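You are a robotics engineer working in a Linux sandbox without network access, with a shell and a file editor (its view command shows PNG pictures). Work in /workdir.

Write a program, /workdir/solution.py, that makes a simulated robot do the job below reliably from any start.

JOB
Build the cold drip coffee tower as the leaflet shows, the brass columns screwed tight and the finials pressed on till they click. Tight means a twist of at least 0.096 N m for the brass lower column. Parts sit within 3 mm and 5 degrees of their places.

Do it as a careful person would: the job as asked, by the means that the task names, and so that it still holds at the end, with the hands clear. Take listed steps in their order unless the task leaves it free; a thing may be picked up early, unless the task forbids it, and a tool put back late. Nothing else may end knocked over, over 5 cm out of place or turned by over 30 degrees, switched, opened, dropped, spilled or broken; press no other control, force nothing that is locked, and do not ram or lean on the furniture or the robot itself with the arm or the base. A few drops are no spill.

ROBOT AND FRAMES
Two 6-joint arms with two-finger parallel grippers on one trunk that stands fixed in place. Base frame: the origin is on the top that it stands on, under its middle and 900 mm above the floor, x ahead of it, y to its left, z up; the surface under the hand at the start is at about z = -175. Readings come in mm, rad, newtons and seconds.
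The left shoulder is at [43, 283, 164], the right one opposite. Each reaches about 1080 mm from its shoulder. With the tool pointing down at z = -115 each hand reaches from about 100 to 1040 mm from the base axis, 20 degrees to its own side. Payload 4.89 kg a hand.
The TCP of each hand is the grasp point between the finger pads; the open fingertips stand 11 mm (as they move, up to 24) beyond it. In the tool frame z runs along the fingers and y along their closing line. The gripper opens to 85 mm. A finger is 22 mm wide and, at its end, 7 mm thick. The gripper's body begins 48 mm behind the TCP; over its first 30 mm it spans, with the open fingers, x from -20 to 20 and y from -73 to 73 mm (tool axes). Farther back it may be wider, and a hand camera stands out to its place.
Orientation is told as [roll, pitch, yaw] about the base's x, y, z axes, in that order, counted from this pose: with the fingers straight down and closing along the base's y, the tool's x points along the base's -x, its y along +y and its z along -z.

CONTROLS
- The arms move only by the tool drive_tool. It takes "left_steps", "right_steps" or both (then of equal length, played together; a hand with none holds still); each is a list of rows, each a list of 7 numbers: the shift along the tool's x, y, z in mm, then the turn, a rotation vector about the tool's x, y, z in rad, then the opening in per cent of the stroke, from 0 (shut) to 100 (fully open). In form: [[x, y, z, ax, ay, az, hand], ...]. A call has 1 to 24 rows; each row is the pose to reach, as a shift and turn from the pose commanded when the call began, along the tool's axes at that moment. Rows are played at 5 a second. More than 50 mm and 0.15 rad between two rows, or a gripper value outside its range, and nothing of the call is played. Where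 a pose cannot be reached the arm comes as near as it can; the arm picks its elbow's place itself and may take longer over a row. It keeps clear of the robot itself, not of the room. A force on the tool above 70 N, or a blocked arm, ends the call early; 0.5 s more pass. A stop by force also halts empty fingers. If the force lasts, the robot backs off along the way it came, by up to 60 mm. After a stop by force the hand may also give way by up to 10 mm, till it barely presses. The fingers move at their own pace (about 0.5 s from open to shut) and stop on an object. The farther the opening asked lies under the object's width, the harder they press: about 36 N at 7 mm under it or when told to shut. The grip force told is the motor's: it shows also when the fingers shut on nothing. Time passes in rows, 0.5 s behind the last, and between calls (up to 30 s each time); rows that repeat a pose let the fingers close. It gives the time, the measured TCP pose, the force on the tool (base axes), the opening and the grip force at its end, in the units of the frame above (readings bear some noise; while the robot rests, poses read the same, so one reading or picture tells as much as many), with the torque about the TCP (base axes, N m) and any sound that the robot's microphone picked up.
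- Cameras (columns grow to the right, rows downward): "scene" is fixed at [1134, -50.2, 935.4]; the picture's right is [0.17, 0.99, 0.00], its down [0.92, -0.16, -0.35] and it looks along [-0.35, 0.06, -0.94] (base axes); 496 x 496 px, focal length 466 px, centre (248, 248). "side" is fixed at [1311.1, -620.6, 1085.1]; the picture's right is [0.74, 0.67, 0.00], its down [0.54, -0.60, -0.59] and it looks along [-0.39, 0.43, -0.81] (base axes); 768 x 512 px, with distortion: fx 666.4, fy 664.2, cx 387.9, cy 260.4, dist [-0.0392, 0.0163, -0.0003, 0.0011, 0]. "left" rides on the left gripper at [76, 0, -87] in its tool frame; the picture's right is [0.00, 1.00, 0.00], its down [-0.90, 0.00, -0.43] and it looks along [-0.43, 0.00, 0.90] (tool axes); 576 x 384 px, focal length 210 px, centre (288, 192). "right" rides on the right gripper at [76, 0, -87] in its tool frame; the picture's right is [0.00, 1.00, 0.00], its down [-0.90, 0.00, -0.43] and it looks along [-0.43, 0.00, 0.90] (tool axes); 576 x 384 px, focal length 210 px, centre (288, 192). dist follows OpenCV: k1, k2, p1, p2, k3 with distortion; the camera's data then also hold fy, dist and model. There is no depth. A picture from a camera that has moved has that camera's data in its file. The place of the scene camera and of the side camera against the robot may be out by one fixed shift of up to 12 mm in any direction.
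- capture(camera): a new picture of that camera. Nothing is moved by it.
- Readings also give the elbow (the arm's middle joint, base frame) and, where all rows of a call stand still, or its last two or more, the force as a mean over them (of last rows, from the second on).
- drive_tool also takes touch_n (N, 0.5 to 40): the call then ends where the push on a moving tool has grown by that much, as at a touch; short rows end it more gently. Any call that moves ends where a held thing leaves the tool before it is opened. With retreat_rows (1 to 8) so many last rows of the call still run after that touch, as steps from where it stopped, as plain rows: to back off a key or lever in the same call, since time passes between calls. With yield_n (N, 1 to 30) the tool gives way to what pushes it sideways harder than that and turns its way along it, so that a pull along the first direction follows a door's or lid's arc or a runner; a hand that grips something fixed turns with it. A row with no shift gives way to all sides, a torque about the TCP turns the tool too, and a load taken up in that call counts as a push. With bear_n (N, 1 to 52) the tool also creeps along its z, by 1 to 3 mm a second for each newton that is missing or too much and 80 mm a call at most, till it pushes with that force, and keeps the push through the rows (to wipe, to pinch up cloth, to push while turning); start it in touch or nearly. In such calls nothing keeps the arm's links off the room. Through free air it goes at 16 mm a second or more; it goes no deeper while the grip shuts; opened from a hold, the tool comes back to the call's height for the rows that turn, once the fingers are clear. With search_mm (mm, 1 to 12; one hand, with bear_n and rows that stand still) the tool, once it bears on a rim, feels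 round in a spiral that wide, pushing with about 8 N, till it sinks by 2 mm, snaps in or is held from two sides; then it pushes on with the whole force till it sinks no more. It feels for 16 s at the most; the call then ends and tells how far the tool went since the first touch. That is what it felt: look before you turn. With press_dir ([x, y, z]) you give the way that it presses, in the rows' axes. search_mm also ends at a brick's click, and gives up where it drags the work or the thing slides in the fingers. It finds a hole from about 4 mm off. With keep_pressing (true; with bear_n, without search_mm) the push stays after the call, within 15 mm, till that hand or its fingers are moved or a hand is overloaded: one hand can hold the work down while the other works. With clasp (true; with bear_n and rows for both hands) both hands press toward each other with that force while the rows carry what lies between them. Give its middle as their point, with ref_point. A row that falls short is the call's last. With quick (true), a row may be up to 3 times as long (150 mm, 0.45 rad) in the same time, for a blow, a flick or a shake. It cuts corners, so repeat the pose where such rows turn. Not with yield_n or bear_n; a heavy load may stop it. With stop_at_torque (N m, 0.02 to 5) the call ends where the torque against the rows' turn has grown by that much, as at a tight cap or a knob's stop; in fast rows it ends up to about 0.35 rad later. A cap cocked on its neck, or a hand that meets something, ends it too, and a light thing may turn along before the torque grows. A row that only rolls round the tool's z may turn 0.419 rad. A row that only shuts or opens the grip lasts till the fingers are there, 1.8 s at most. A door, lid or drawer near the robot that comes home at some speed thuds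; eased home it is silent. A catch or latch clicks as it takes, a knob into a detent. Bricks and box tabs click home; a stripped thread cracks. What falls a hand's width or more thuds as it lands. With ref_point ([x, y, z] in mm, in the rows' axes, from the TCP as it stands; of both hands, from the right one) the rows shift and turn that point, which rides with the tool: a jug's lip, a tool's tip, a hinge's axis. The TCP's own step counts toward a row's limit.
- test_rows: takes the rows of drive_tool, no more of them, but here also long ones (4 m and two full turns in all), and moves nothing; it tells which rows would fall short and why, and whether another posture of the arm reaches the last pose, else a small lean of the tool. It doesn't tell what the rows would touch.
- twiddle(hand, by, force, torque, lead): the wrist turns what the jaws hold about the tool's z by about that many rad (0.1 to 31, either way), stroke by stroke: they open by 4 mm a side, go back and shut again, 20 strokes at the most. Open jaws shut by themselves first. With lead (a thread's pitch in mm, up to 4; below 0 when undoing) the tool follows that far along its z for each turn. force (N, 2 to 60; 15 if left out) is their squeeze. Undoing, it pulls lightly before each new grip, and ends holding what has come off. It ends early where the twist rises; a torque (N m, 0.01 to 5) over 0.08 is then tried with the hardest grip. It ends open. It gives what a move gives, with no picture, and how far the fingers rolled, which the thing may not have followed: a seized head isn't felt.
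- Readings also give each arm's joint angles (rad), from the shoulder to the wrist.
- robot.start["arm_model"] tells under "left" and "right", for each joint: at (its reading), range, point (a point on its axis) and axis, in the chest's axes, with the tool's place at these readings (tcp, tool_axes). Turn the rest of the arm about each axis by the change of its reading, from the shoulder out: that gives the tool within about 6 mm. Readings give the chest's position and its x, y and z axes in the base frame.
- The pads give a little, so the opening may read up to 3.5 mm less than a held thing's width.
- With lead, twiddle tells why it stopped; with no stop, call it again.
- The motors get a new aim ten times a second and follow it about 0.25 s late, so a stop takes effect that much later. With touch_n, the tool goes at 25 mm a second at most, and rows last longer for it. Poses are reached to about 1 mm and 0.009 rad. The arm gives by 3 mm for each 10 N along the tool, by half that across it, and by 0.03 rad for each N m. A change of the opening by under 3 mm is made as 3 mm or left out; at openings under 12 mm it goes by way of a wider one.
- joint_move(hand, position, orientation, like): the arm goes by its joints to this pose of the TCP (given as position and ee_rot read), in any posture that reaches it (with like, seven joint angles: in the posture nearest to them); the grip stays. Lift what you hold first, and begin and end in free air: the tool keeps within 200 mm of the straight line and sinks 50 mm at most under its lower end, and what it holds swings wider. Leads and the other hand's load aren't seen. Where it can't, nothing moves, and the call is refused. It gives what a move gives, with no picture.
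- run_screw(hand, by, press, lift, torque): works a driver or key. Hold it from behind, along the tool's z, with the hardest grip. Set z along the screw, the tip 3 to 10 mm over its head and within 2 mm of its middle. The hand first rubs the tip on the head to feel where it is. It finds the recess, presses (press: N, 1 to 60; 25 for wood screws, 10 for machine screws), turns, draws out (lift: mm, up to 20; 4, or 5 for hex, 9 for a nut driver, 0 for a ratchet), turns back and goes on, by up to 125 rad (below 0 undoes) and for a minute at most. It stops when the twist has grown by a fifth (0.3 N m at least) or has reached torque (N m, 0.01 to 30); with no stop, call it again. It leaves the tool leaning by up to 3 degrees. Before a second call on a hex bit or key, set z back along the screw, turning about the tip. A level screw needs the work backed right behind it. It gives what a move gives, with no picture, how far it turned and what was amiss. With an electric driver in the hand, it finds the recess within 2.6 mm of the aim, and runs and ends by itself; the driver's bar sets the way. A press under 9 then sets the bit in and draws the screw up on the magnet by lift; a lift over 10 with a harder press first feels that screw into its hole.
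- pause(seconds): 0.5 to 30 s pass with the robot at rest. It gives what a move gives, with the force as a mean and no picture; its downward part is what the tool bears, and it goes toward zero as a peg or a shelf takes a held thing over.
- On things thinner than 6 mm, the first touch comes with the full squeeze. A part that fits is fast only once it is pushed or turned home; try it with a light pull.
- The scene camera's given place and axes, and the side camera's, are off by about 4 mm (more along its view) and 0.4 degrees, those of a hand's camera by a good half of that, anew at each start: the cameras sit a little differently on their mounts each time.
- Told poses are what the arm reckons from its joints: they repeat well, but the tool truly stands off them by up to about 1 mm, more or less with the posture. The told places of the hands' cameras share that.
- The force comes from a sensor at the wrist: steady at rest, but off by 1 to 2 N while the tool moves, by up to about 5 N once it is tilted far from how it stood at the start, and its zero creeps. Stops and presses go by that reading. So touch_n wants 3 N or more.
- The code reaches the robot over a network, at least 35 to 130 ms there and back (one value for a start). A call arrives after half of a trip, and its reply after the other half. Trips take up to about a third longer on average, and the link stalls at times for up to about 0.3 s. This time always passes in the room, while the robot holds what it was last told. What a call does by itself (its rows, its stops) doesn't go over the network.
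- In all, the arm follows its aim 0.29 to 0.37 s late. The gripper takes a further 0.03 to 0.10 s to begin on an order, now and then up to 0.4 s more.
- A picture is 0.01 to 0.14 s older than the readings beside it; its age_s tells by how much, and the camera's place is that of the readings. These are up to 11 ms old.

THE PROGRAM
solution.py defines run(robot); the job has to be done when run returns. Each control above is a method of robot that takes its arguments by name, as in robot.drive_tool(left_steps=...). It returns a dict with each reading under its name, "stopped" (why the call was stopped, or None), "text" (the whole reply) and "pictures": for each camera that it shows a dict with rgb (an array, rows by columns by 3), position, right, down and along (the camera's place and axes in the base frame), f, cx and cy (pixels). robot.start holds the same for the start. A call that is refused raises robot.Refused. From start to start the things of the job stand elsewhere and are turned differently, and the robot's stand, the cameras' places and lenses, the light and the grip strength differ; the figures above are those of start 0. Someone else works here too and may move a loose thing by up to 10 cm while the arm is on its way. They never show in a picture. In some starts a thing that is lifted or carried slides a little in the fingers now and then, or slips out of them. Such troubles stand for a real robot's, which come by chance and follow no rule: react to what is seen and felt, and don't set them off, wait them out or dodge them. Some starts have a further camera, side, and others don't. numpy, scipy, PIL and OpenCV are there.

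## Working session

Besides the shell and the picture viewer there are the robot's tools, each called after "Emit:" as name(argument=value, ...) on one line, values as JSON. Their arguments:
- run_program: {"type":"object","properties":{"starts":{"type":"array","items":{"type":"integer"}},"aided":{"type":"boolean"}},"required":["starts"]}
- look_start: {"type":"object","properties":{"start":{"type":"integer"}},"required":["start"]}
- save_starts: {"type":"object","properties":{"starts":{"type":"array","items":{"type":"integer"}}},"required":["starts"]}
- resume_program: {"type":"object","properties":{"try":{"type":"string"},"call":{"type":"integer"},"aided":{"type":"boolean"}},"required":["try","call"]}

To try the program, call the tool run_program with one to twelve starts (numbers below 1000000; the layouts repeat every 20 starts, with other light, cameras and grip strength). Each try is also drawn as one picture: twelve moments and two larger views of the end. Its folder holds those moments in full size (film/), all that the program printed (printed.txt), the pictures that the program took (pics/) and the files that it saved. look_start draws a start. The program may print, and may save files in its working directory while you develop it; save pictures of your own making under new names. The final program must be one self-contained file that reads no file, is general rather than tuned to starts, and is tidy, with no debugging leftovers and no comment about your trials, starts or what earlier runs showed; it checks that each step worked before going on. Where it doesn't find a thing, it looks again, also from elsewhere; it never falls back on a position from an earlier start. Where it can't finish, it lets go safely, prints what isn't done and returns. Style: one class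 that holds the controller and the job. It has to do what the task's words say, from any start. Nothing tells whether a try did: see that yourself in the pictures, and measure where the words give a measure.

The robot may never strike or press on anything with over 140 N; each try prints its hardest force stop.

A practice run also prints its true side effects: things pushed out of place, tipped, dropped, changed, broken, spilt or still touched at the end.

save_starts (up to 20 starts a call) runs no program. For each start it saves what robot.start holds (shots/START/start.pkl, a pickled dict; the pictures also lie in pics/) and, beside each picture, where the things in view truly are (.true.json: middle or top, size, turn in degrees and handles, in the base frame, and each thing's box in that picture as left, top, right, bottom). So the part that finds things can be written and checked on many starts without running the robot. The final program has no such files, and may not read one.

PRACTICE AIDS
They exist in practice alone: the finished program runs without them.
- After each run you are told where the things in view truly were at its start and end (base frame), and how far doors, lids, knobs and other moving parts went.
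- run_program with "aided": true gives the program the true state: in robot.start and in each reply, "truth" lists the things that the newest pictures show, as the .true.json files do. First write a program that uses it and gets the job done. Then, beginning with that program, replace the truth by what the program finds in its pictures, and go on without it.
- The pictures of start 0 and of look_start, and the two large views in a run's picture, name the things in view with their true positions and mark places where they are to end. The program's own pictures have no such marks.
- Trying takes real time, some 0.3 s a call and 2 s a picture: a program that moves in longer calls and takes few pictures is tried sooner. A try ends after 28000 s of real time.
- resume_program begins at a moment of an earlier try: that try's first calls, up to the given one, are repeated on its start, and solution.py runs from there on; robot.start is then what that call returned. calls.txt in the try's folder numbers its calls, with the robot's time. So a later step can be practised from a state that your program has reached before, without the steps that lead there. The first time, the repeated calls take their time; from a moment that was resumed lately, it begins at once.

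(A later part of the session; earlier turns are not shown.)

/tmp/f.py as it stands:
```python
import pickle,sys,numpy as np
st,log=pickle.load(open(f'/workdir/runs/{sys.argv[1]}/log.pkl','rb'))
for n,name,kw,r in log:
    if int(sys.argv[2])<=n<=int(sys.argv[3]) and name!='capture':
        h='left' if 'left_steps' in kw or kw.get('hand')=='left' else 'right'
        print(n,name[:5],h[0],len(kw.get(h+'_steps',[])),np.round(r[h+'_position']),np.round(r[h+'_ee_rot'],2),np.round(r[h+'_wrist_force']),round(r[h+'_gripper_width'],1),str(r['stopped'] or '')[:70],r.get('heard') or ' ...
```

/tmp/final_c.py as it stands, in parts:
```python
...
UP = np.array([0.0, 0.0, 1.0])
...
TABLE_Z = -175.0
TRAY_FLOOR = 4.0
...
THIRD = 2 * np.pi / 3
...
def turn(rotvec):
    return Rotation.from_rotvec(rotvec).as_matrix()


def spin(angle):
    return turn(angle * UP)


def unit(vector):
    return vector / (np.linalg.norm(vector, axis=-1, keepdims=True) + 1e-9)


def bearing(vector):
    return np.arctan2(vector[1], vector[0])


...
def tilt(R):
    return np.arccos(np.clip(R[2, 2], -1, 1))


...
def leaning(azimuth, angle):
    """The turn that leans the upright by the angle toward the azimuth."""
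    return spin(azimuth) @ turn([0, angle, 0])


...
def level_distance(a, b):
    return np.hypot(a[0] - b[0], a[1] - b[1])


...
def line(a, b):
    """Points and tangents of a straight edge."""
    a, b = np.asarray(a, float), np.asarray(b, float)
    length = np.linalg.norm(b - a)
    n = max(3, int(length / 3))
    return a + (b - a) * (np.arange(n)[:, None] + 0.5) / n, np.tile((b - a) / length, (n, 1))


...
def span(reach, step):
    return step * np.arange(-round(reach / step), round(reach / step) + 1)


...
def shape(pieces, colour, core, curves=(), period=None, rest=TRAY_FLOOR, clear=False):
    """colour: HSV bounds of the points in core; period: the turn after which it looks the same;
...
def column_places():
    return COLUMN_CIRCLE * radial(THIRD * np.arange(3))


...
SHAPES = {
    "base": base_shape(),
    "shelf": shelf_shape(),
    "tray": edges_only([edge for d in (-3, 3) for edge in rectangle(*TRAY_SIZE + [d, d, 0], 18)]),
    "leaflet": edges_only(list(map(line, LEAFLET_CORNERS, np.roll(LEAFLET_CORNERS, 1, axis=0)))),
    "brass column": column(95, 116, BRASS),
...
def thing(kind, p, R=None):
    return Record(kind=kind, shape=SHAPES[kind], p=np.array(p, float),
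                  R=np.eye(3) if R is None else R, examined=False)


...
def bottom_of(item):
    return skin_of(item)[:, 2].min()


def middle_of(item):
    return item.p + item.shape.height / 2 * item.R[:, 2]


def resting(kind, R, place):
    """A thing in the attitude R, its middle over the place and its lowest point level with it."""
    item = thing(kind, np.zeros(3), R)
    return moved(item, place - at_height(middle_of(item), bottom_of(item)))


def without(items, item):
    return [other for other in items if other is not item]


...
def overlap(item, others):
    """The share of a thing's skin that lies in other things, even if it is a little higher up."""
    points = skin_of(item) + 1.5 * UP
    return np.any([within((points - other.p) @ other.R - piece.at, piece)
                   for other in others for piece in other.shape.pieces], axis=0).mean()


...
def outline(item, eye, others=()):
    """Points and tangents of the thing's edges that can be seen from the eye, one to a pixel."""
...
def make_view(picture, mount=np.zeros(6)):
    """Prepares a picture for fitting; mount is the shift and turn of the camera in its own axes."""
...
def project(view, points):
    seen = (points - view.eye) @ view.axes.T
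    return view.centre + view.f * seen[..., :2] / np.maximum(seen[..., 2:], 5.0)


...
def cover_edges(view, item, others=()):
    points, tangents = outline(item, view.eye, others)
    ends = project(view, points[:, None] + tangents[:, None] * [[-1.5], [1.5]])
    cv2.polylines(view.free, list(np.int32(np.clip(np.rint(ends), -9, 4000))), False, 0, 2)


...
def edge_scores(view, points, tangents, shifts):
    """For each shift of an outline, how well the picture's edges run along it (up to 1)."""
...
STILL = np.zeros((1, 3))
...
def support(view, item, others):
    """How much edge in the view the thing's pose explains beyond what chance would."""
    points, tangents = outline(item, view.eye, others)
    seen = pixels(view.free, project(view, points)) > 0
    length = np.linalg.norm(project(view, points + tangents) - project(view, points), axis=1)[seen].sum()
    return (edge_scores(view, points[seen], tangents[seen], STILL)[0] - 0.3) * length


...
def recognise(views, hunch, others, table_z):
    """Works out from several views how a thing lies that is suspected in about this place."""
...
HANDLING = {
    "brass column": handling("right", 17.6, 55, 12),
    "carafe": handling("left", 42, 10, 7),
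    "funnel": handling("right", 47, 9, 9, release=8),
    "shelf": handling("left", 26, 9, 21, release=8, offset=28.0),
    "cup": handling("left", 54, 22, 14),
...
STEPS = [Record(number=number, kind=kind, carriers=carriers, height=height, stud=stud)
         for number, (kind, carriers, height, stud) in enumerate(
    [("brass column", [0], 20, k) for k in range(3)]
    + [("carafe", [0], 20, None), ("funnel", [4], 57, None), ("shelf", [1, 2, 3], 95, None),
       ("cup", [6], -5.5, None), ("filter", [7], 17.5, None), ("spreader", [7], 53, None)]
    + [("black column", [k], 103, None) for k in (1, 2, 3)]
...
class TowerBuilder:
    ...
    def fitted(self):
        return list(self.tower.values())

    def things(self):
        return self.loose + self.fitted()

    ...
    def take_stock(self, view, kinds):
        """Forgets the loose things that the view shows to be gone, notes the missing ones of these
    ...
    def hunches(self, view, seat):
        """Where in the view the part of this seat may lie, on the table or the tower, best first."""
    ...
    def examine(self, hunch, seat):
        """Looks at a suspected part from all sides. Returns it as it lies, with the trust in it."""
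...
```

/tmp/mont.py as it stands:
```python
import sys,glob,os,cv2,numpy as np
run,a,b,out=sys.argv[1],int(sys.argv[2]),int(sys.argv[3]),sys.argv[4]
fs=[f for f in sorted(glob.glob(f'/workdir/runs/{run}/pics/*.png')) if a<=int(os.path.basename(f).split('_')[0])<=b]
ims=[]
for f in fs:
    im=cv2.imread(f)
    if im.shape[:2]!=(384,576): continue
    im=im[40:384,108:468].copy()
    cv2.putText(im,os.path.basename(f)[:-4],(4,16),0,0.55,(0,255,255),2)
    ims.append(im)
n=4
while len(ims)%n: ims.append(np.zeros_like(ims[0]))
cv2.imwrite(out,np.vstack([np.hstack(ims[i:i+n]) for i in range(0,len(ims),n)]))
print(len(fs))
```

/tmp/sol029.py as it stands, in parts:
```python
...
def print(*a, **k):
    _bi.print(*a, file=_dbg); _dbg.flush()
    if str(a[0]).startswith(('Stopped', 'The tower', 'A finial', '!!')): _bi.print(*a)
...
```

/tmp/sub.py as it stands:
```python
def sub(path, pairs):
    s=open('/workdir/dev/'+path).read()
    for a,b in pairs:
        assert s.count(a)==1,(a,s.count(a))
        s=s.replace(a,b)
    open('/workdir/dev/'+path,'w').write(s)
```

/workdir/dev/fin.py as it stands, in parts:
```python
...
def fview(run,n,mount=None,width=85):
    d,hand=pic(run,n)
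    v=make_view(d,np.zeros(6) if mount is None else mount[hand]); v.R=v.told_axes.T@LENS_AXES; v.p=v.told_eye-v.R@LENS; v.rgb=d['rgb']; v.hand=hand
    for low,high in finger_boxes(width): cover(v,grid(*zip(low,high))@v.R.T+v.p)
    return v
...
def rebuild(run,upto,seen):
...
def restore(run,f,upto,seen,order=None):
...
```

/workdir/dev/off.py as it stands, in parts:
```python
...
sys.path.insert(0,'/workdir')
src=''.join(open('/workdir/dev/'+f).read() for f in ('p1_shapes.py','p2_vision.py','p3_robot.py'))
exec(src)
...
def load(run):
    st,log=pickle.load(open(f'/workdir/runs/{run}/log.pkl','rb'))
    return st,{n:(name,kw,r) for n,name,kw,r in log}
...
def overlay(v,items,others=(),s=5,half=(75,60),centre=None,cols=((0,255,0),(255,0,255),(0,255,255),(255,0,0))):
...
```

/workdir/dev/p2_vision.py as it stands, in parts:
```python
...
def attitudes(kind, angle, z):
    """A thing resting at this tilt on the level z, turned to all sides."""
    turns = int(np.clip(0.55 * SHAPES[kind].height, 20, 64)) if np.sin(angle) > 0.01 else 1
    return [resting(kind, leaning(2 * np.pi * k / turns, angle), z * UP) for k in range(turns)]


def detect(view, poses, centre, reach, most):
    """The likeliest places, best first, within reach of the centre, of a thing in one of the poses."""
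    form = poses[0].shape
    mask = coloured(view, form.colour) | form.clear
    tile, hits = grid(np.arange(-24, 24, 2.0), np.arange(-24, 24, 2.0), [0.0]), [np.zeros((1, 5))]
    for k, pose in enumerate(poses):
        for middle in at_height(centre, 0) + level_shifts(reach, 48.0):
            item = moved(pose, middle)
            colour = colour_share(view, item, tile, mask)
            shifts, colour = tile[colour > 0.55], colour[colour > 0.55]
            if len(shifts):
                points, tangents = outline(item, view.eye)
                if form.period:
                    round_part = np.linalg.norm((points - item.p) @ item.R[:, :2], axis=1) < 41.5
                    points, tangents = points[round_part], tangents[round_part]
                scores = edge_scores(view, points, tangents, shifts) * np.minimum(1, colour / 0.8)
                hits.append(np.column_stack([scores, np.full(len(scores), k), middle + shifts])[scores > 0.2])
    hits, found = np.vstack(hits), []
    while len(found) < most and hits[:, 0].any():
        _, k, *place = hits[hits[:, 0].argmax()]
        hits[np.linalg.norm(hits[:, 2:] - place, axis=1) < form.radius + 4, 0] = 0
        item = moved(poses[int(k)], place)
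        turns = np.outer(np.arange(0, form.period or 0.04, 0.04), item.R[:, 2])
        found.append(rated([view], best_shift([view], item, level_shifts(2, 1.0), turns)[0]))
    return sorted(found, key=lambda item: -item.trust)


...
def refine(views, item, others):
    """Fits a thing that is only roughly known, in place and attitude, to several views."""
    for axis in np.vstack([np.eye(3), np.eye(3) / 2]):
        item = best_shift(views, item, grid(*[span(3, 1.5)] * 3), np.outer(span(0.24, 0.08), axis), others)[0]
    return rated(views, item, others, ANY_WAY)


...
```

View /tmp/a.png

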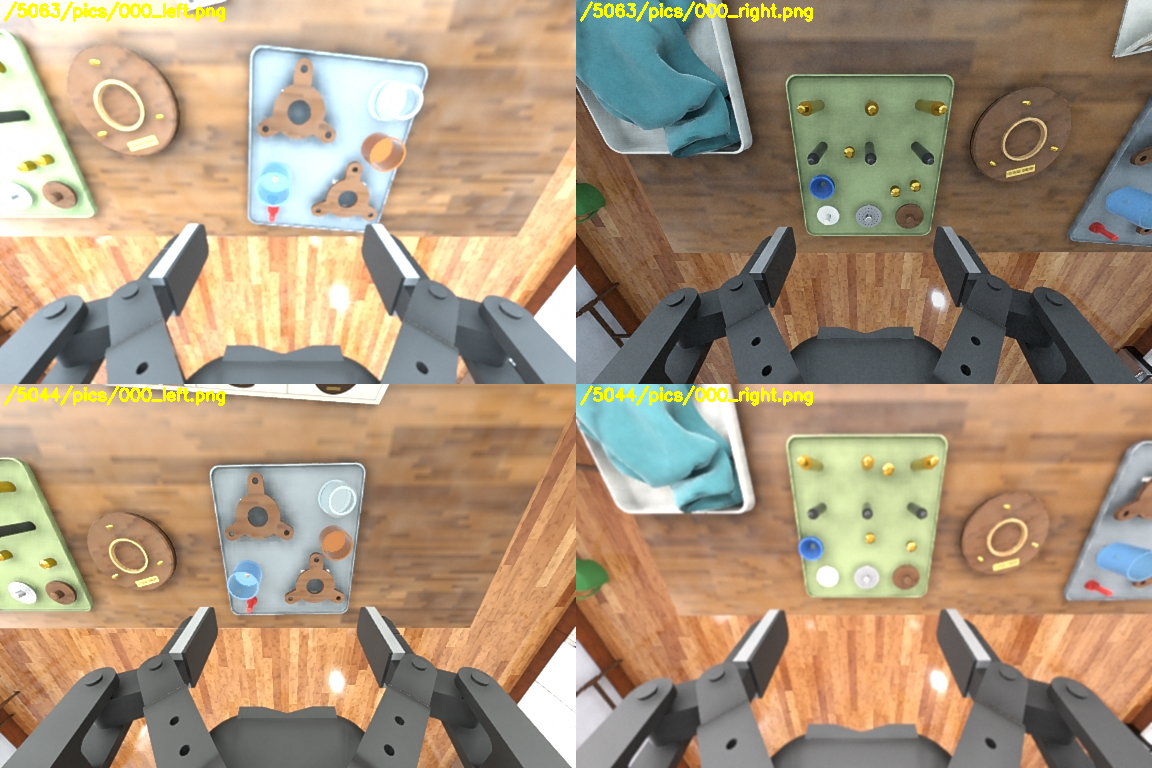

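```bash
cd /workdir; cat > /tmp/r253b.py <<'E'
exec(open('/workdir/dev/fin.py').read())
import time
run='043_start253'
b=restore(run,'/tmp/s253.pkl',12,302)
b.loose=[i for i in b.loose if i.kind!='shelf']
print([(i.kind,i.p.round()) for i in b.loose])
seat=b.seat(STEPS[12])
v=fview(run,316,b.mount)
b.take_stock(v,[k for k in HANDLING if k!='shelf'])
t=time.time();H=b.hunches(v,seat);print(time.time()-t)
for i in H[:10]: print(middle_of(i).round(), round(np.degrees(tilt(i.R))), round(np.degrees(bearing(i.R[:,2]))), round(float(i.trust),2), round(support(v,i,())))
cv2.imwrite('/tmp/a.png',overlay(v,H[:4],s=3,half=(200,150),centre=(288,170)))
def exam(h,ns):
    it=iter(ns)
    b.look_at=lambda *a: fview(run,next(it),b.mount)
    return b.examine(h,seat)
for h,ns in zip(H,[range(319,328,2),range(329,338,2),range(340,349,2)]):
    t=time.time(); r=exam(h,ns); print(time.time()-t)
E
python3 /tmp/r253b.py
```

```text
  tower [ 0.5 -0.2  0. ] 0.005 0.77
[('lid', array([ 820., -205., -170.])), ('finial', array([ 750., -200., -170.])), ('finial', array([ 639., -349., -170.])), ('finial', array([ 708., -284., -170.])), ('chamber', array([ 765.,  209., -170.])), ('valve', array([ 837.,  204., -170.]))]
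  gone valve [ 836.8  203.8 -169.7]
37.89520525932312
[949. 487. -98.] 52 89 0.77 14
[ 737.  101. -110.] 52 -72 0.44 19
[ 941.  496. -110.] 52 88 0.64 9
[742. 114. -98.] 52 -73 0.4 12
[ 804.  229. -166.] 0 0 0.39 9
[ 804.  231. -154.] 0 0 0.37 8
[ 880.  415. -110.] 52 2 0.41 7
[873. 404. -98.] 52 1 0.37 5
[834.  50.   9.] 52 -72 0.4 4
[ 939.  171. -110.] 52 -90 0.43 2
  examined shelf [956.3 462.8 -71.4] tilt 100.2 az 89 bottom -141.6 trust 0.32 4 views
16.000903367996216
  examined shelf [ 763.9   76.  -113.8] tilt 83.5 az -89 bottom -173.3 trust 0.25 5 views
19.52036166191101
  examined shelf [ 902.2  488.2 -100.8] tilt 88.6 az 3 bottom -169.0 trust 0.25 4 views
16.031351566314697
```

View /tmp/a.png

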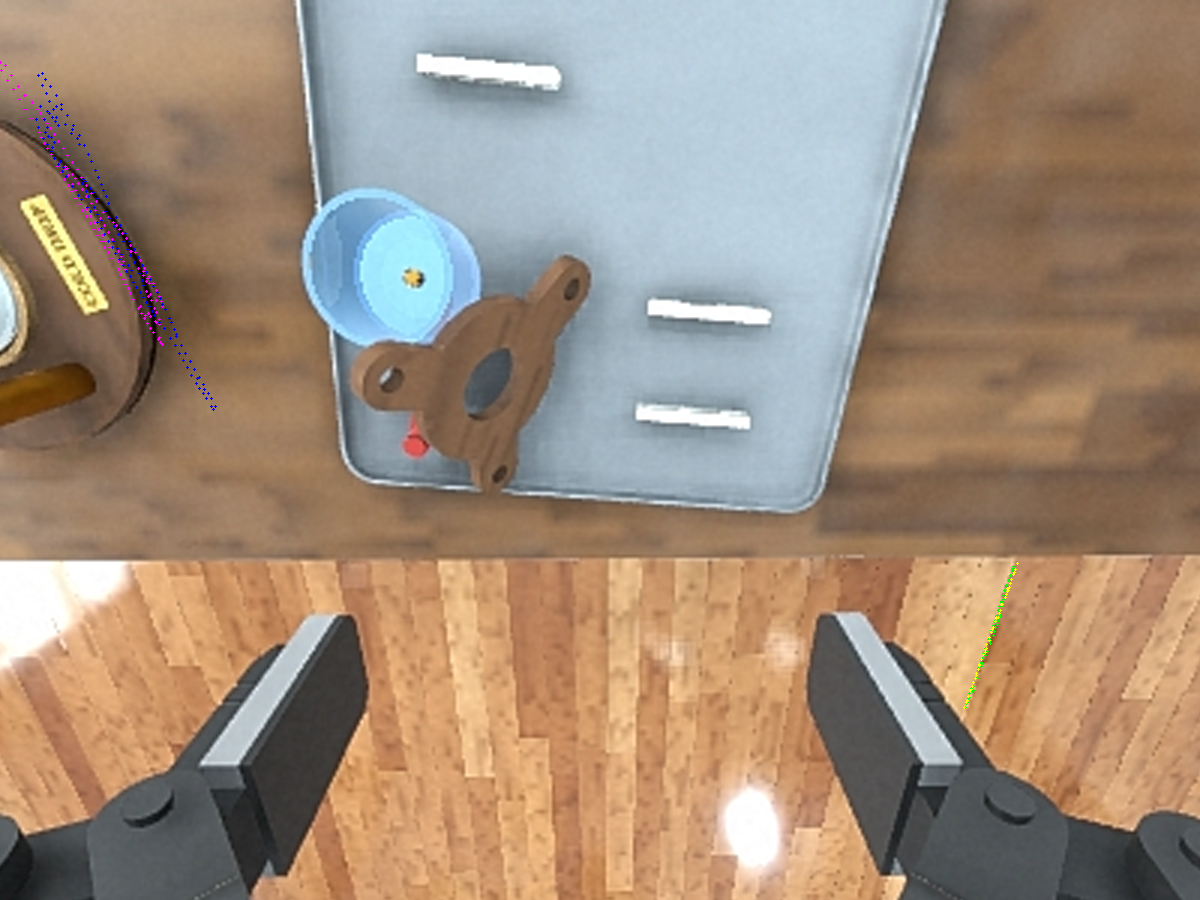

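```bash
cd /workdir; cat > /tmp/edge.py <<'E'
exec(open('/workdir/dev/fin.py').read())
out=[]
for s in list(range(20))+list(range(5000,5020)):
    f=f'/workdir/shots/{s}/pics/000_scene.png'; j=json.load(open(f[:-4]+'.json')); j['rgb']=cv2.imread(f)[...,::-1].copy(); v=make_view(j)
    xs=np.arange(840,1000,1.0); best=None
    for a in span(0.12,0.01):
        P,T=line((0,-450,TABLE_Z),(0,450,TABLE_Z)); P=P@spin(a).T; T=T@spin(a).T
        sc=edge_scores(v,P,T,np.outer(xs,[1,0,0]))
        if best is None or sc.max()>best[0]: best=(sc.max().round(2),xs[sc.argmax()],round(a,2))
    out.append((s,*map(float,best)))
print(out)
E
python3 /tmp/edge.py; ls runs/032_start245/pics | grep png | tail -70 | tr '\n' ' '; nproc
```

```text
[(0, 0.79, 921.0, 0.0), (1, 0.73, 931.0, -0.01), (2, 0.75, 930.0, 0.0), (3, 0.65, 926.0, -0.01), (4, 0.62, 942.0, -0.01), (5, 0.67, 927.0, 0.0), (6, 0.74, 931.0, -0.01), (7, 0.74, 934.0, 0.0), (8, 0.69, 941.0, -0.01), (9, 0.76, 915.0, 0.0), (10, 0.64, 932.0, 0.0), (11, 0.74, 922.0, 0.0), (12, 0.58, 934.0, 0.01), (13, 0.74, 937.0, 0.0), (14, 0.68, 939.0, 0.0), (15, 0.78, 923.0, 0.0), (16, 0.73, 925.0, 0.0), (17, 0.72, 920.0, -0.01), (18, 0.77, 919.0, 0.0), (19, 0.74, 934.0, 0.0), (5000, 0.6, 931.0, -0.01), (5001, 0.83, 933.0, 0.01), (5002, 0.67, 928.0, -0.01), (5003, 0.72, 928.0, -0.01), (5004, 0.6, 929.0, 0.0), (5005, 0.65, 936.0, -0.01), (5006, 0.71, 922.0, 0.0), (5007, 0.79, 916.0, 0.01), (5008, 0.71, 921.0, -0.01), (5009, 0.72, 928.0, 0.0), (5010, 0.55, 934.0, -0.01), (5011, 0.59, 930.0, -0.01), (5012, 0.66, 936.0, 0.0), (5013, 0.54, 891.0, -0.03), (5014, 0.75, 935.0, -0.01), (5015, 0.79, 931.0, -0.01), (5016, 0.72, 928.0, 0.0), (5017, 0.73, 931.0, -0.01), (5018, 0.69, 930.0, 0.0), (5019, 0.8, 922.0, -0.02)]
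608_right.png 610_right.png 612_right.png 614_right.png 617_right.png 620_left.png 622_left.png 624_left.png 626_left.png 628_left.png 630_left.png 634_right.png 636_right.png 638_right.png 640_right.png 643_right.png 646_left.png 648_left.png 650_left.png 652_left.png 654_left.png 657_right.png 660_left.png 662_left.png 664_left.png 667_left.png 669_left.png 671_left.png 673_left.png 675_left.png 677_left.png 679_left.png 681_left.png 683_left.png 685_left.png 687_left.png 689_left.png 691_left.png 694_right.png 697_right.png 699_right.png 701_right.png 703_right.png 705_right.png 709_left.png 711_left.png 713_left.png 715_left.png 717_left.png 721_right.png 723_right.png 725_right.png 727_right.png 729_right.png 732_left.png 735_left.png 737_left.png 739_left.png 741_left.png 743_left.png 745_left.png 747_left.png 749_left.png 751_left.png 753_left.png 755_left.png 757_left.png 759_left.png 761_left.png 763_left.png 2
```

```bash
cd /workdir; ls runs/032_start245/pics | grep png | awk -F_ '$1>280 && $1<400' | tr '\n' ' '; python3 /tmp/mont.py 032_start245 300 345 /tmp/b.png; grep -n "" runs/032_start245/calls.txt | sed -n 270,300p | tr '\n' ';'
```

```text
281_right.png 288_right.png 291_left.png 295_left.png 303_right.png 305_right.png 307_right.png 309_right.png 311_right.png 315_left.png 317_left.png 320_left.png 322_left.png 324_left.png 326_left.png 328_left.png 330_left.png 332_left.png 334_left.png 336_left.png 339_left.png 341_left.png 343_left.png 345_left.png 347_left.png 350_right.png 354_left.png 356_left.png 358_left.png 360_left.png 362_left.png 364_left.png 366_left.png 368_left.png 370_left.png 373_left.png 375_left.png 377_left.png 379_left.png 381_left.png 383_left.png 385_left.png 388_left.png 390_left.png 392_left.png 394_left.png 396_left.png 399_right.png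 20
270:270 699.4 s drive_tool;271:271 699.4 s capture;272:272 701.4 s drive_tool;273:273 701.5 s capture;274:274 703.4 s drive_tool;275:275 703.5 s capture;276:276 705.5 s drive_tool;277:277 705.5 s capture;278:278 707.5 s drive_tool;279:279 707.5 s capture;280:280 736.0 s drive_tool;281:281 740.4 s drive_tool;282:282 740.5 s capture;283:283 773.1 s drive_tool;284:284 773.2 s capture;285:285 776.2 s drive_tool;286:286 776.4 s capture;287:287 779.5 s drive_tool;288:288 779.6 s capture;289:289 782.4 s drive_tool;290:290 782.5 s capture;291:291 785.2 s drive_tool;292:292 785.3 s capture;293:293 797.0 s drive_tool;294:294 797.1 s capture;295:295 800.0 s drive_tool;296:296 800.1 s capture;297:297 803.2 s drive_tool;298:298 803.3 s capture;299:299 806.3 s drive_tool;300:300 806.4 s capture;
```

View /tmp/b.png

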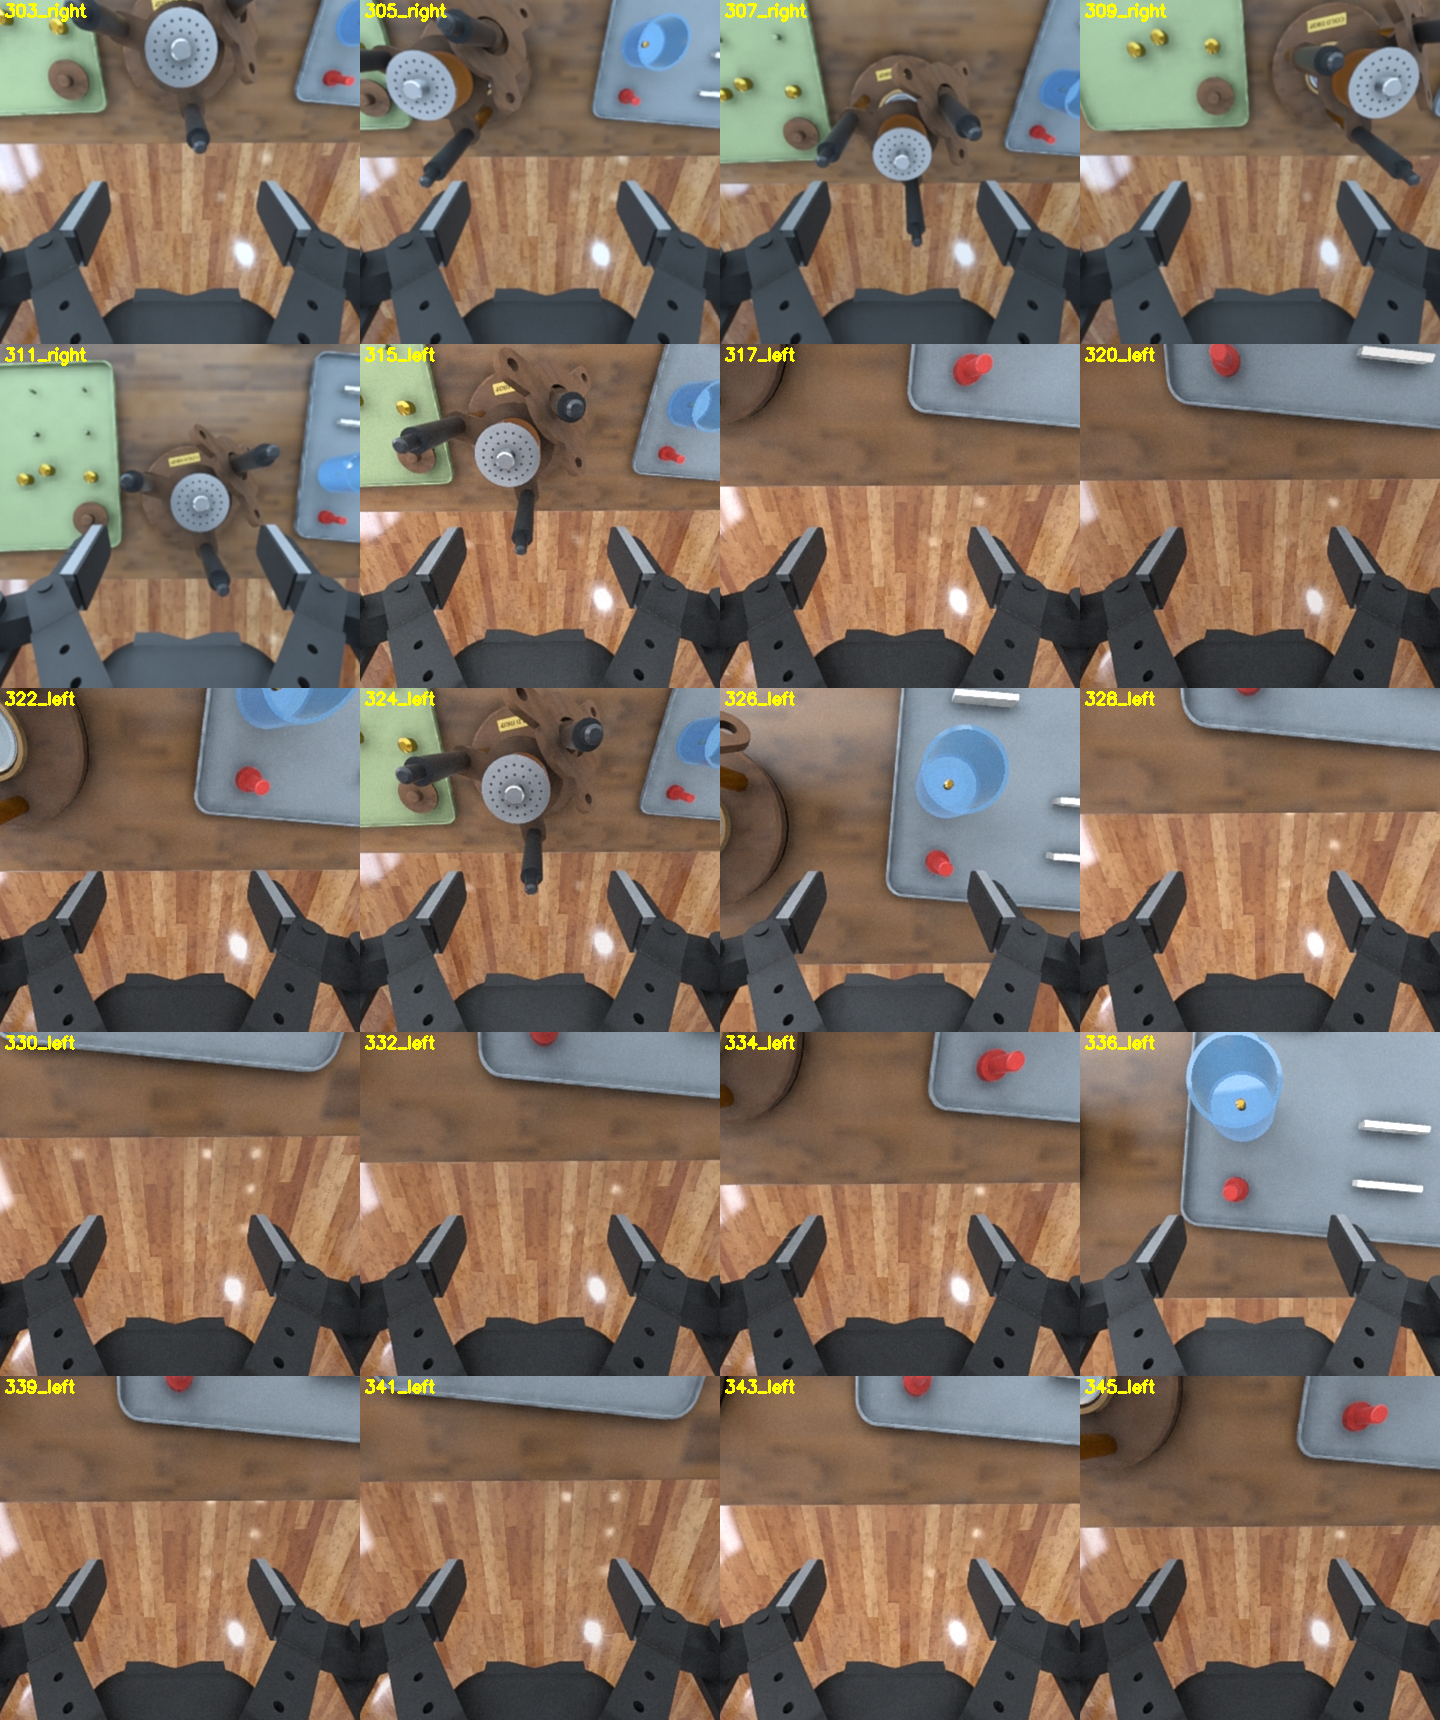

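```bash
cd /workdir/dev; for f in p1_shapes p2_vision p3_robot; do cp $f.py ${f%%_*}_v043.txt; done; cat /tmp/sub.py; cat > /tmp/e1.py <<'E'
exec(open('/tmp/sub.py').read())
sub('p2_vision.py',[
('''    turns = int(np.clip(0.55 * SHAPES[kind].height, 20, 64)) if np.sin(angle) > 0.01 else 1
    return [resting(kind, leaning(2 * np.pi * k / turns, angle), z * UP) for k in range(turns)]
''','''    form = SHAPES[kind]
    turns = int(np.clip(0.55 * form.height, 20, 64)) if np.sin(angle) > 0.01 else 1
    on_two_arms = spin(THIRD / 2 if form.period else 0.0)
    return [resting(kind, leaning(2 * np.pi * k / turns, angle) @ on_two_arms, z * UP) for k in range(turns)]


def edge_on(view, item):
    """Whether a flat thing would show as little more than a line."""
    return bool(item.shape.period) and abs(unit(item.p - view.eye) @ item.R[:, 2]) < 0.35
'''),
('''            if len(shifts):
''','''            if len(shifts) and not edge_on(view, item):
'''),
])
E
python3 /tmp/e1.py; cat > /tmp/h1.py <<'E'
exec(open('/workdir/dev/fin.py').read())
import time,copy
KEYS='aim opening mount table_z fixtures loose tower fallen held mislaid felt sounds'.split()
def dump(b,f): pickle.dump({k:copy.copy(getattr(b,k)) for k in KEYS},open(f,'wb'))
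if not os.path.exists('/tmp/s245.pkl'): dump(rebuild('032_start245',0,0),'/tmp/s245.pkl')
def case(run,pk,seen,n):
    b=restore(run,pk,12,seen); b.loose=[i for i in b.loose if i.kind!='shelf']
    seat=b.seat(STEPS[12]); v=fview(run,n,b.mount); b.take_stock(v,[k for k in HANDLING if k!='shelf'])
    return b,seat,v
def show(v,H,n=8):
    for i in H[:n]: print(middle_of(i).round(), round(np.degrees(tilt(i.R))), round(np.degrees(bearing(i.R[:,2]))), round(float(i.trust),2), round(support(v,i,())))
if __name__=='__main__':
  ims=[]
  for args in [('043_start253','/tmp/s253.pkl',302,316),('032_start245','/tmp/s245.pkl',288,315)]:
    b,seat,v=case(*args); self=b; view=v; form=seat.shape
    decks = [item.p[2] + item.shape.pieces[0].top for item in self.fitted() if item.shape.period]
    floors = ([(self.table_z + z, view.eye + [50, 0, 0], 200) for z in {TRAY_FLOOR, form.rest}]
                  + [(z, self.tower[0].p, 48) for z in decks + [seat.p[2] + HANDLING[seat.kind].entry]])
    t=time.time()
    found=[item for z, middle, reach in floors for angle in [0,.35,.7,1.05,1.4] for item in detect(view, attitudes(seat.kind, angle, z), middle, reach, 5)]
    print(len(found),time.time()-t); found.sort(key=lambda i:-support(v,i,())); show(v,found,12)
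    t=time.time(); R=[refine([v],i,()) for i in found[:20]]; print(time.time()-t); R.sort(key=lambda i:-support(v,i,())*i.trust); show(v,R)
    ims.append(overlay(v,R[:2],s=4,half=(100,100)))
  cv2.imwrite('/tmp/a.png',np.hstack(ims))
E
cd /workdir; python3 /tmp/h1.py | grep -v stock
```

```text
def sub(path, pairs):
    s=open('/workdir/dev/'+path).read()
    for a,b in pairs:
        assert s.count(a)==1,(a,s.count(a))
        s=s.replace(a,b)
    open('/workdir/dev/'+path,'w').write(s)
  tower [ 0.5 -0.2  0. ] 0.005 0.77
  gone valve [ 836.8  203.8 -169.7]
67 57.715555906295776
[ 802.  243. -118.] 60 70 0.45 22
[ 806.  240. -130.] 60 73 0.46 22
[ 810.  242. -139.] 40 72 0.42 16
[810.  59.  -7.] 80 -19 0.43 14
[ 801.  236. -127.] 40 72 0.42 13
[ 804.  229. -166.] 0 0 0.4 9
[ 869.  366. -114.] 80 18 0.46 6
[ 805.  230. -154.] 0 0 0.36 6
[818.  51. -20.] 40 18 0.27 5
[799.  49. -11.] 60 -54 0.28 4
[ 803.  231. -139.] 20 73 0.34 4
[ 881.  288. -127.] 40 0 0.34 3
3.3139724731445312
[ 808.  240. -136.] 54 66 0.81 49
[ 808.  240. -135.] 54 66 0.81 48
[ 807.  241. -133.] 54 67 0.8 48
[ 807.  241. -132.] 55 67 0.8 48
[ 806.  235. -141.] 40 67 0.51 25
[ 868.  295. -126.] 57 -4 0.53 22
[813.  63. -12.] 78 -18 0.63 17
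[ 802.  230. -164.] 20 104 0.43 12
  tower [-1.3 -1.4  0. ] 0.003 0.76
87 70.99354362487793
[ 872. -277. -115.] 80 -17 0.53 13
[787. -23.  93.] 80 36 0.4 9
[ 966.  -89. -119.] 60 108 0.34 3
[ 984.  -91. -139.] 40 -108 0.36 2
[ 984. -137. -115.] 80 -54 0.37 2
[ 736. -175. -139.] 40 -90 0.34 2
[ 992. -134. -127.] 80 -36 0.39 1
[ 782. -118.   93.] 80 -18 0.3 1
[ 924. -187. -115.] 80 -54 0.41 1
[ 899.   82. -115.] 80 16 0.37 0
[ 965.  153. -127.] 80 54 0.35 0
[ 989.   -0. -119.] 60 -88 0.32 0
3.0663974285125732
[ 747. -186. -138.] 59 -85 0.27 32
[ 995.   37. -137.] 106 -89 0.87 8
[ 872. -278. -115.] 80 -16 0.51 13
[787. -23.  93.] 81 36 0.41 8
[ 992. -142. -102.] 67 -66 0.39 3
[ 984.  -91. -140.] 40 -106 0.38 3
[ 904.   84. -119.] 88 17 0.41 2
[ 778. -123.   94.] 75 -8 0.39 2
```

View /tmp/a.png

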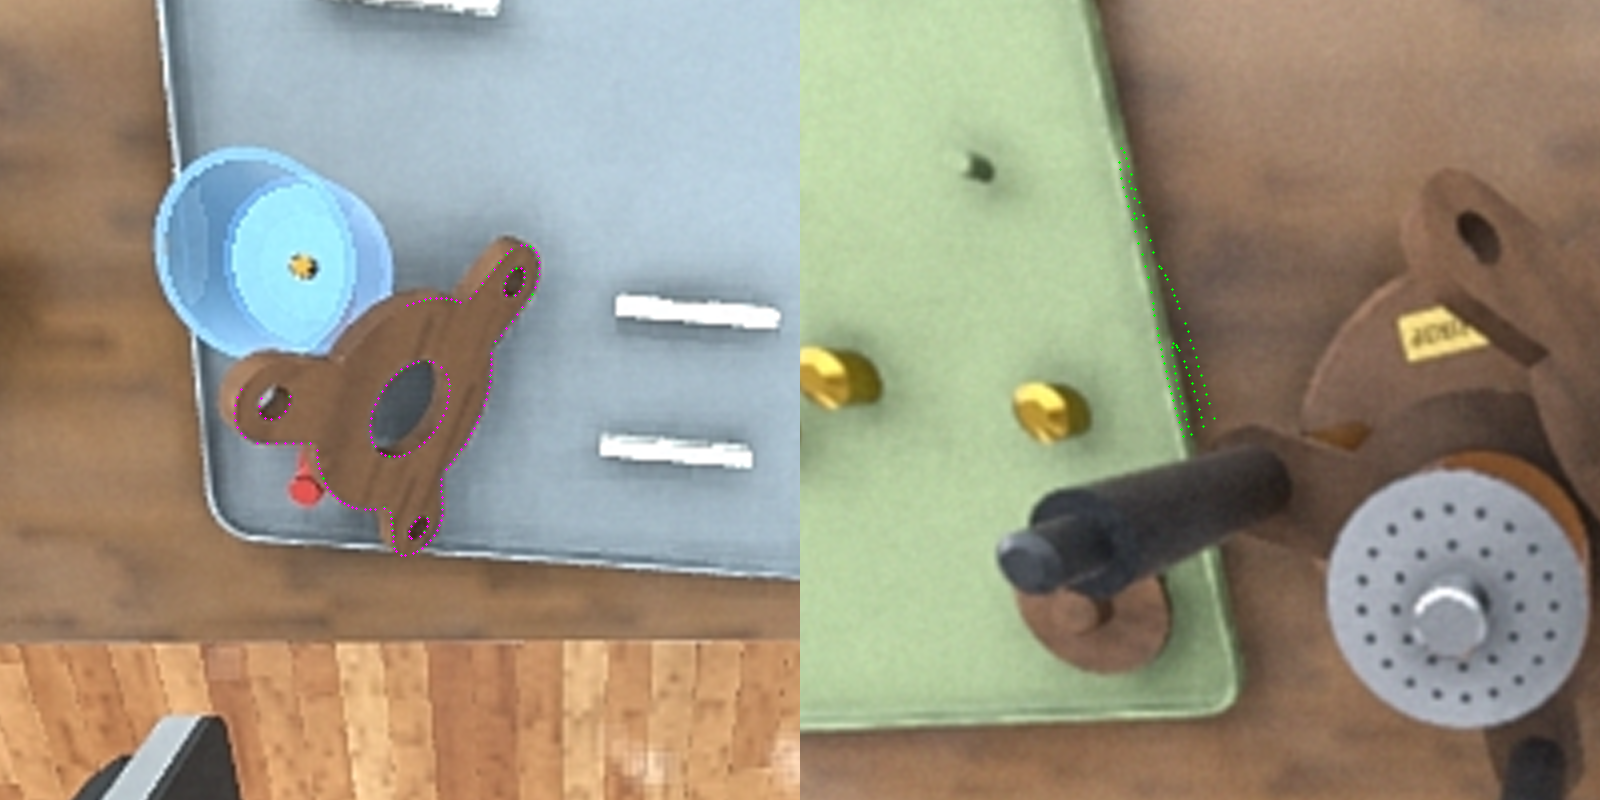

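```bash
cd /workdir; cat > /tmp/h2.py <<'E'
__name__='x'
exec(open('/tmp/h1.py').read())
run='032_start245'
b,seat,v=case(run,'/tmp/s245.pkl',288,315)
others=[i for i in b.things() if level_distance(i.p,seat.p)<200]
views=[fview(run,n,b.mount) for n in range(303,312,2)]
for view, other in product(views, others): cover_edges(view, other, without(others, other))
res=[]
for k in (10,11,12):
  for dz in (0,):
    t=time.time(); h=thing('shelf',b.tower[k].p+dz*UP); it=recognise(views,h,others,b.table_z); res.append(it)
    print(k,h.p.round(),'->',middle_of(it).round(),round(np.degrees(tilt(it.R))),round(np.degrees(bearing(it.R[:,2]))),round(it.trust,2),[round(support(w,it,others)) for w in views],round(overlap(it,b.fitted()),3),round(time.time()-t))
it=max(res,key=lambda i:i.trust)
pickle.dump((it.p,it.R),open('/tmp/hook.pkl','wb'))
ims=[overlay(w,[it],others,s=3,half=(90,80)) for w in views+[v]]
cv2.imwrite('/tmp/a.png',np.vstack([np.hstack(ims[:3]),np.hstack(ims[3:])]))
E
python3 /tmp/h2.py | grep -v stock
```

```text
  tower [-1.3 -1.4  0. ] 0.003 0.76
10 [838. -73. -51.] -> [830. -77. -58.] 0 -92 0.08 [-41, -20, -28, -19, -33] 0.114 4
11 [740. -40. -51.] -> [745. -44. -44.] 89 -54 0.16 [-11, -9, -4, -33, -14] 0.057 18
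12 [ 760. -142.  -51.] -> [ 761. -152.  -61.] 11 -69 0.07 [-45, -35, -31, -53, -41] 0.038 3
```

View /tmp/a.png

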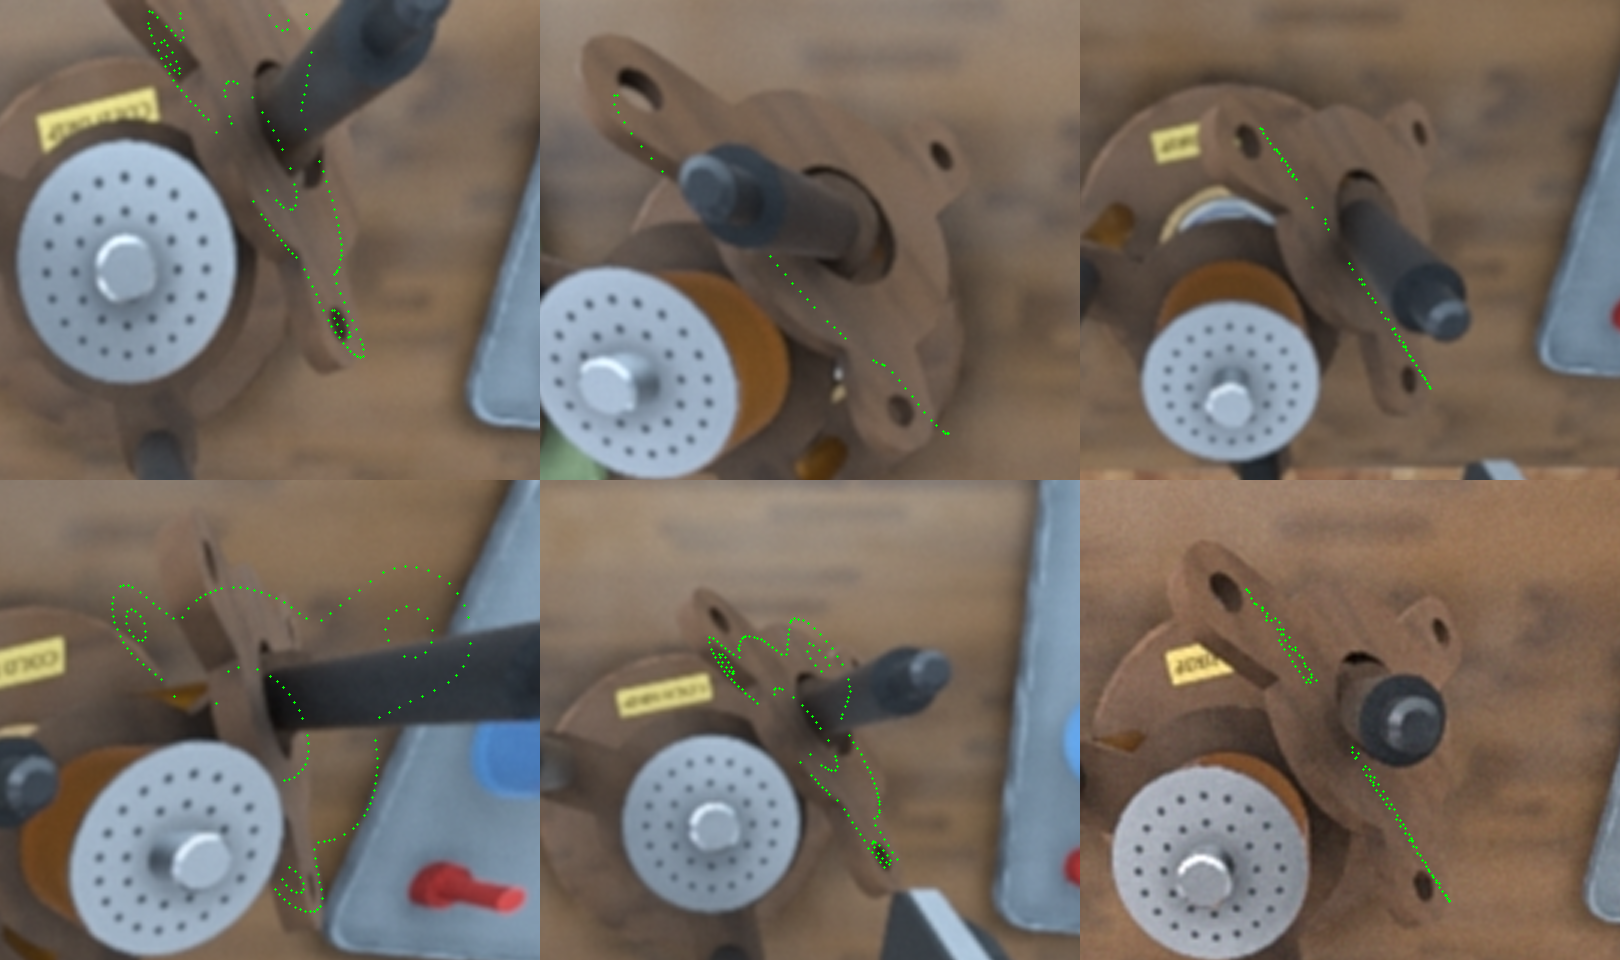

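```bash
cd /workdir; cat > /tmp/h3.py <<'E'
__name__='x'
exec(open('/tmp/h1.py').read())
run='032_start245'
b,seat,v=case(run,'/tmp/s245.pkl',288,315)
others=[i for i in b.things() if level_distance(i.p,seat.p)<200]
views=[fview(run,n,b.mount) for n in range(303,312,2)]
for view, other in product(views, others): cover_edges(view, other, without(others, other))
p,R=pickle.load(open('/tmp/hook.pkl','rb')); old=thing('shelf',p,R)
def uvof(w,px,py):
    c=project(w,middle_of(old)); x0=int(np.clip(c[0]-90,0,576-180)); y0=int(np.clip(c[1]-80,0,384-160)); return np.array([x0+px/3-.5,y0+py/3-.5])
obs=[(views[1],[(640-540,88),(941-540,156),(900-540,410)]),(views[2],[(1246-1080,140),(1420-1080,133),(1409-1080,379)]),(v,[(1226-1080,591-480),(1441-1080,631-480),(1423-1080,887-480)])]
def res(x,sg):
    P=x[:3]+(column_places()[::sg]+8*UP)@turn(x[3:]).T
    return np.concatenate([(project(w,P)-np.array([uvof(w,*q) for q in qs])).ravel() for w,qs in obs])
best=min((least_squares(res,np.r_[735,-30,-50,Rotation.from_matrix(leaning(2.2,.7)@spin(a)).as_rotvec()],args=(sg,)) for a in range(6) for sg in (1,-1)),key=lambda r:r.cost+100*(turn(r.x[3:])[2,2]<0))
it=thing('shelf',best.x[:3],turn(best.x[3:])); print(best.cost)
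it=refine(views,it,others)
print(middle_of(it).round(),round(np.degrees(tilt(it.R))),round(np.degrees(bearing(it.R[:,2]))),round(it.trust,2),[round(support(w,it,others)) for w in views+[v]],[round(float(edge_scores(w,*outline(it,w.eye,others),STILL)[0]),2) for w in views+[v]],round(overlap(it,b.fitted()),3),bottom_of(it))
pickle.dump((it.p,it.R),open('/tmp/hook2.pkl','wb'))
ims=[overlay(w,[it],others,s=3,half=(90,80)) for w in views+[v]]
cv2.imwrite('/tmp/a.png',np.vstack([np.hstack(ims[:3]),np.hstack(ims[3:])]))
E
python3 /tmp/h3.py | grep -v stock
```

```text
  tower [-1.3 -1.4  0. ] 0.003 0.76
3.2571339142006885
[741. -39. -60.] 51 122 0.61 [28, 64, 20, 23, 24, 21] [0.57, 0.62, 0.47, 0.5, 0.53, 0.44] 0.001 -119.14724985847812
```

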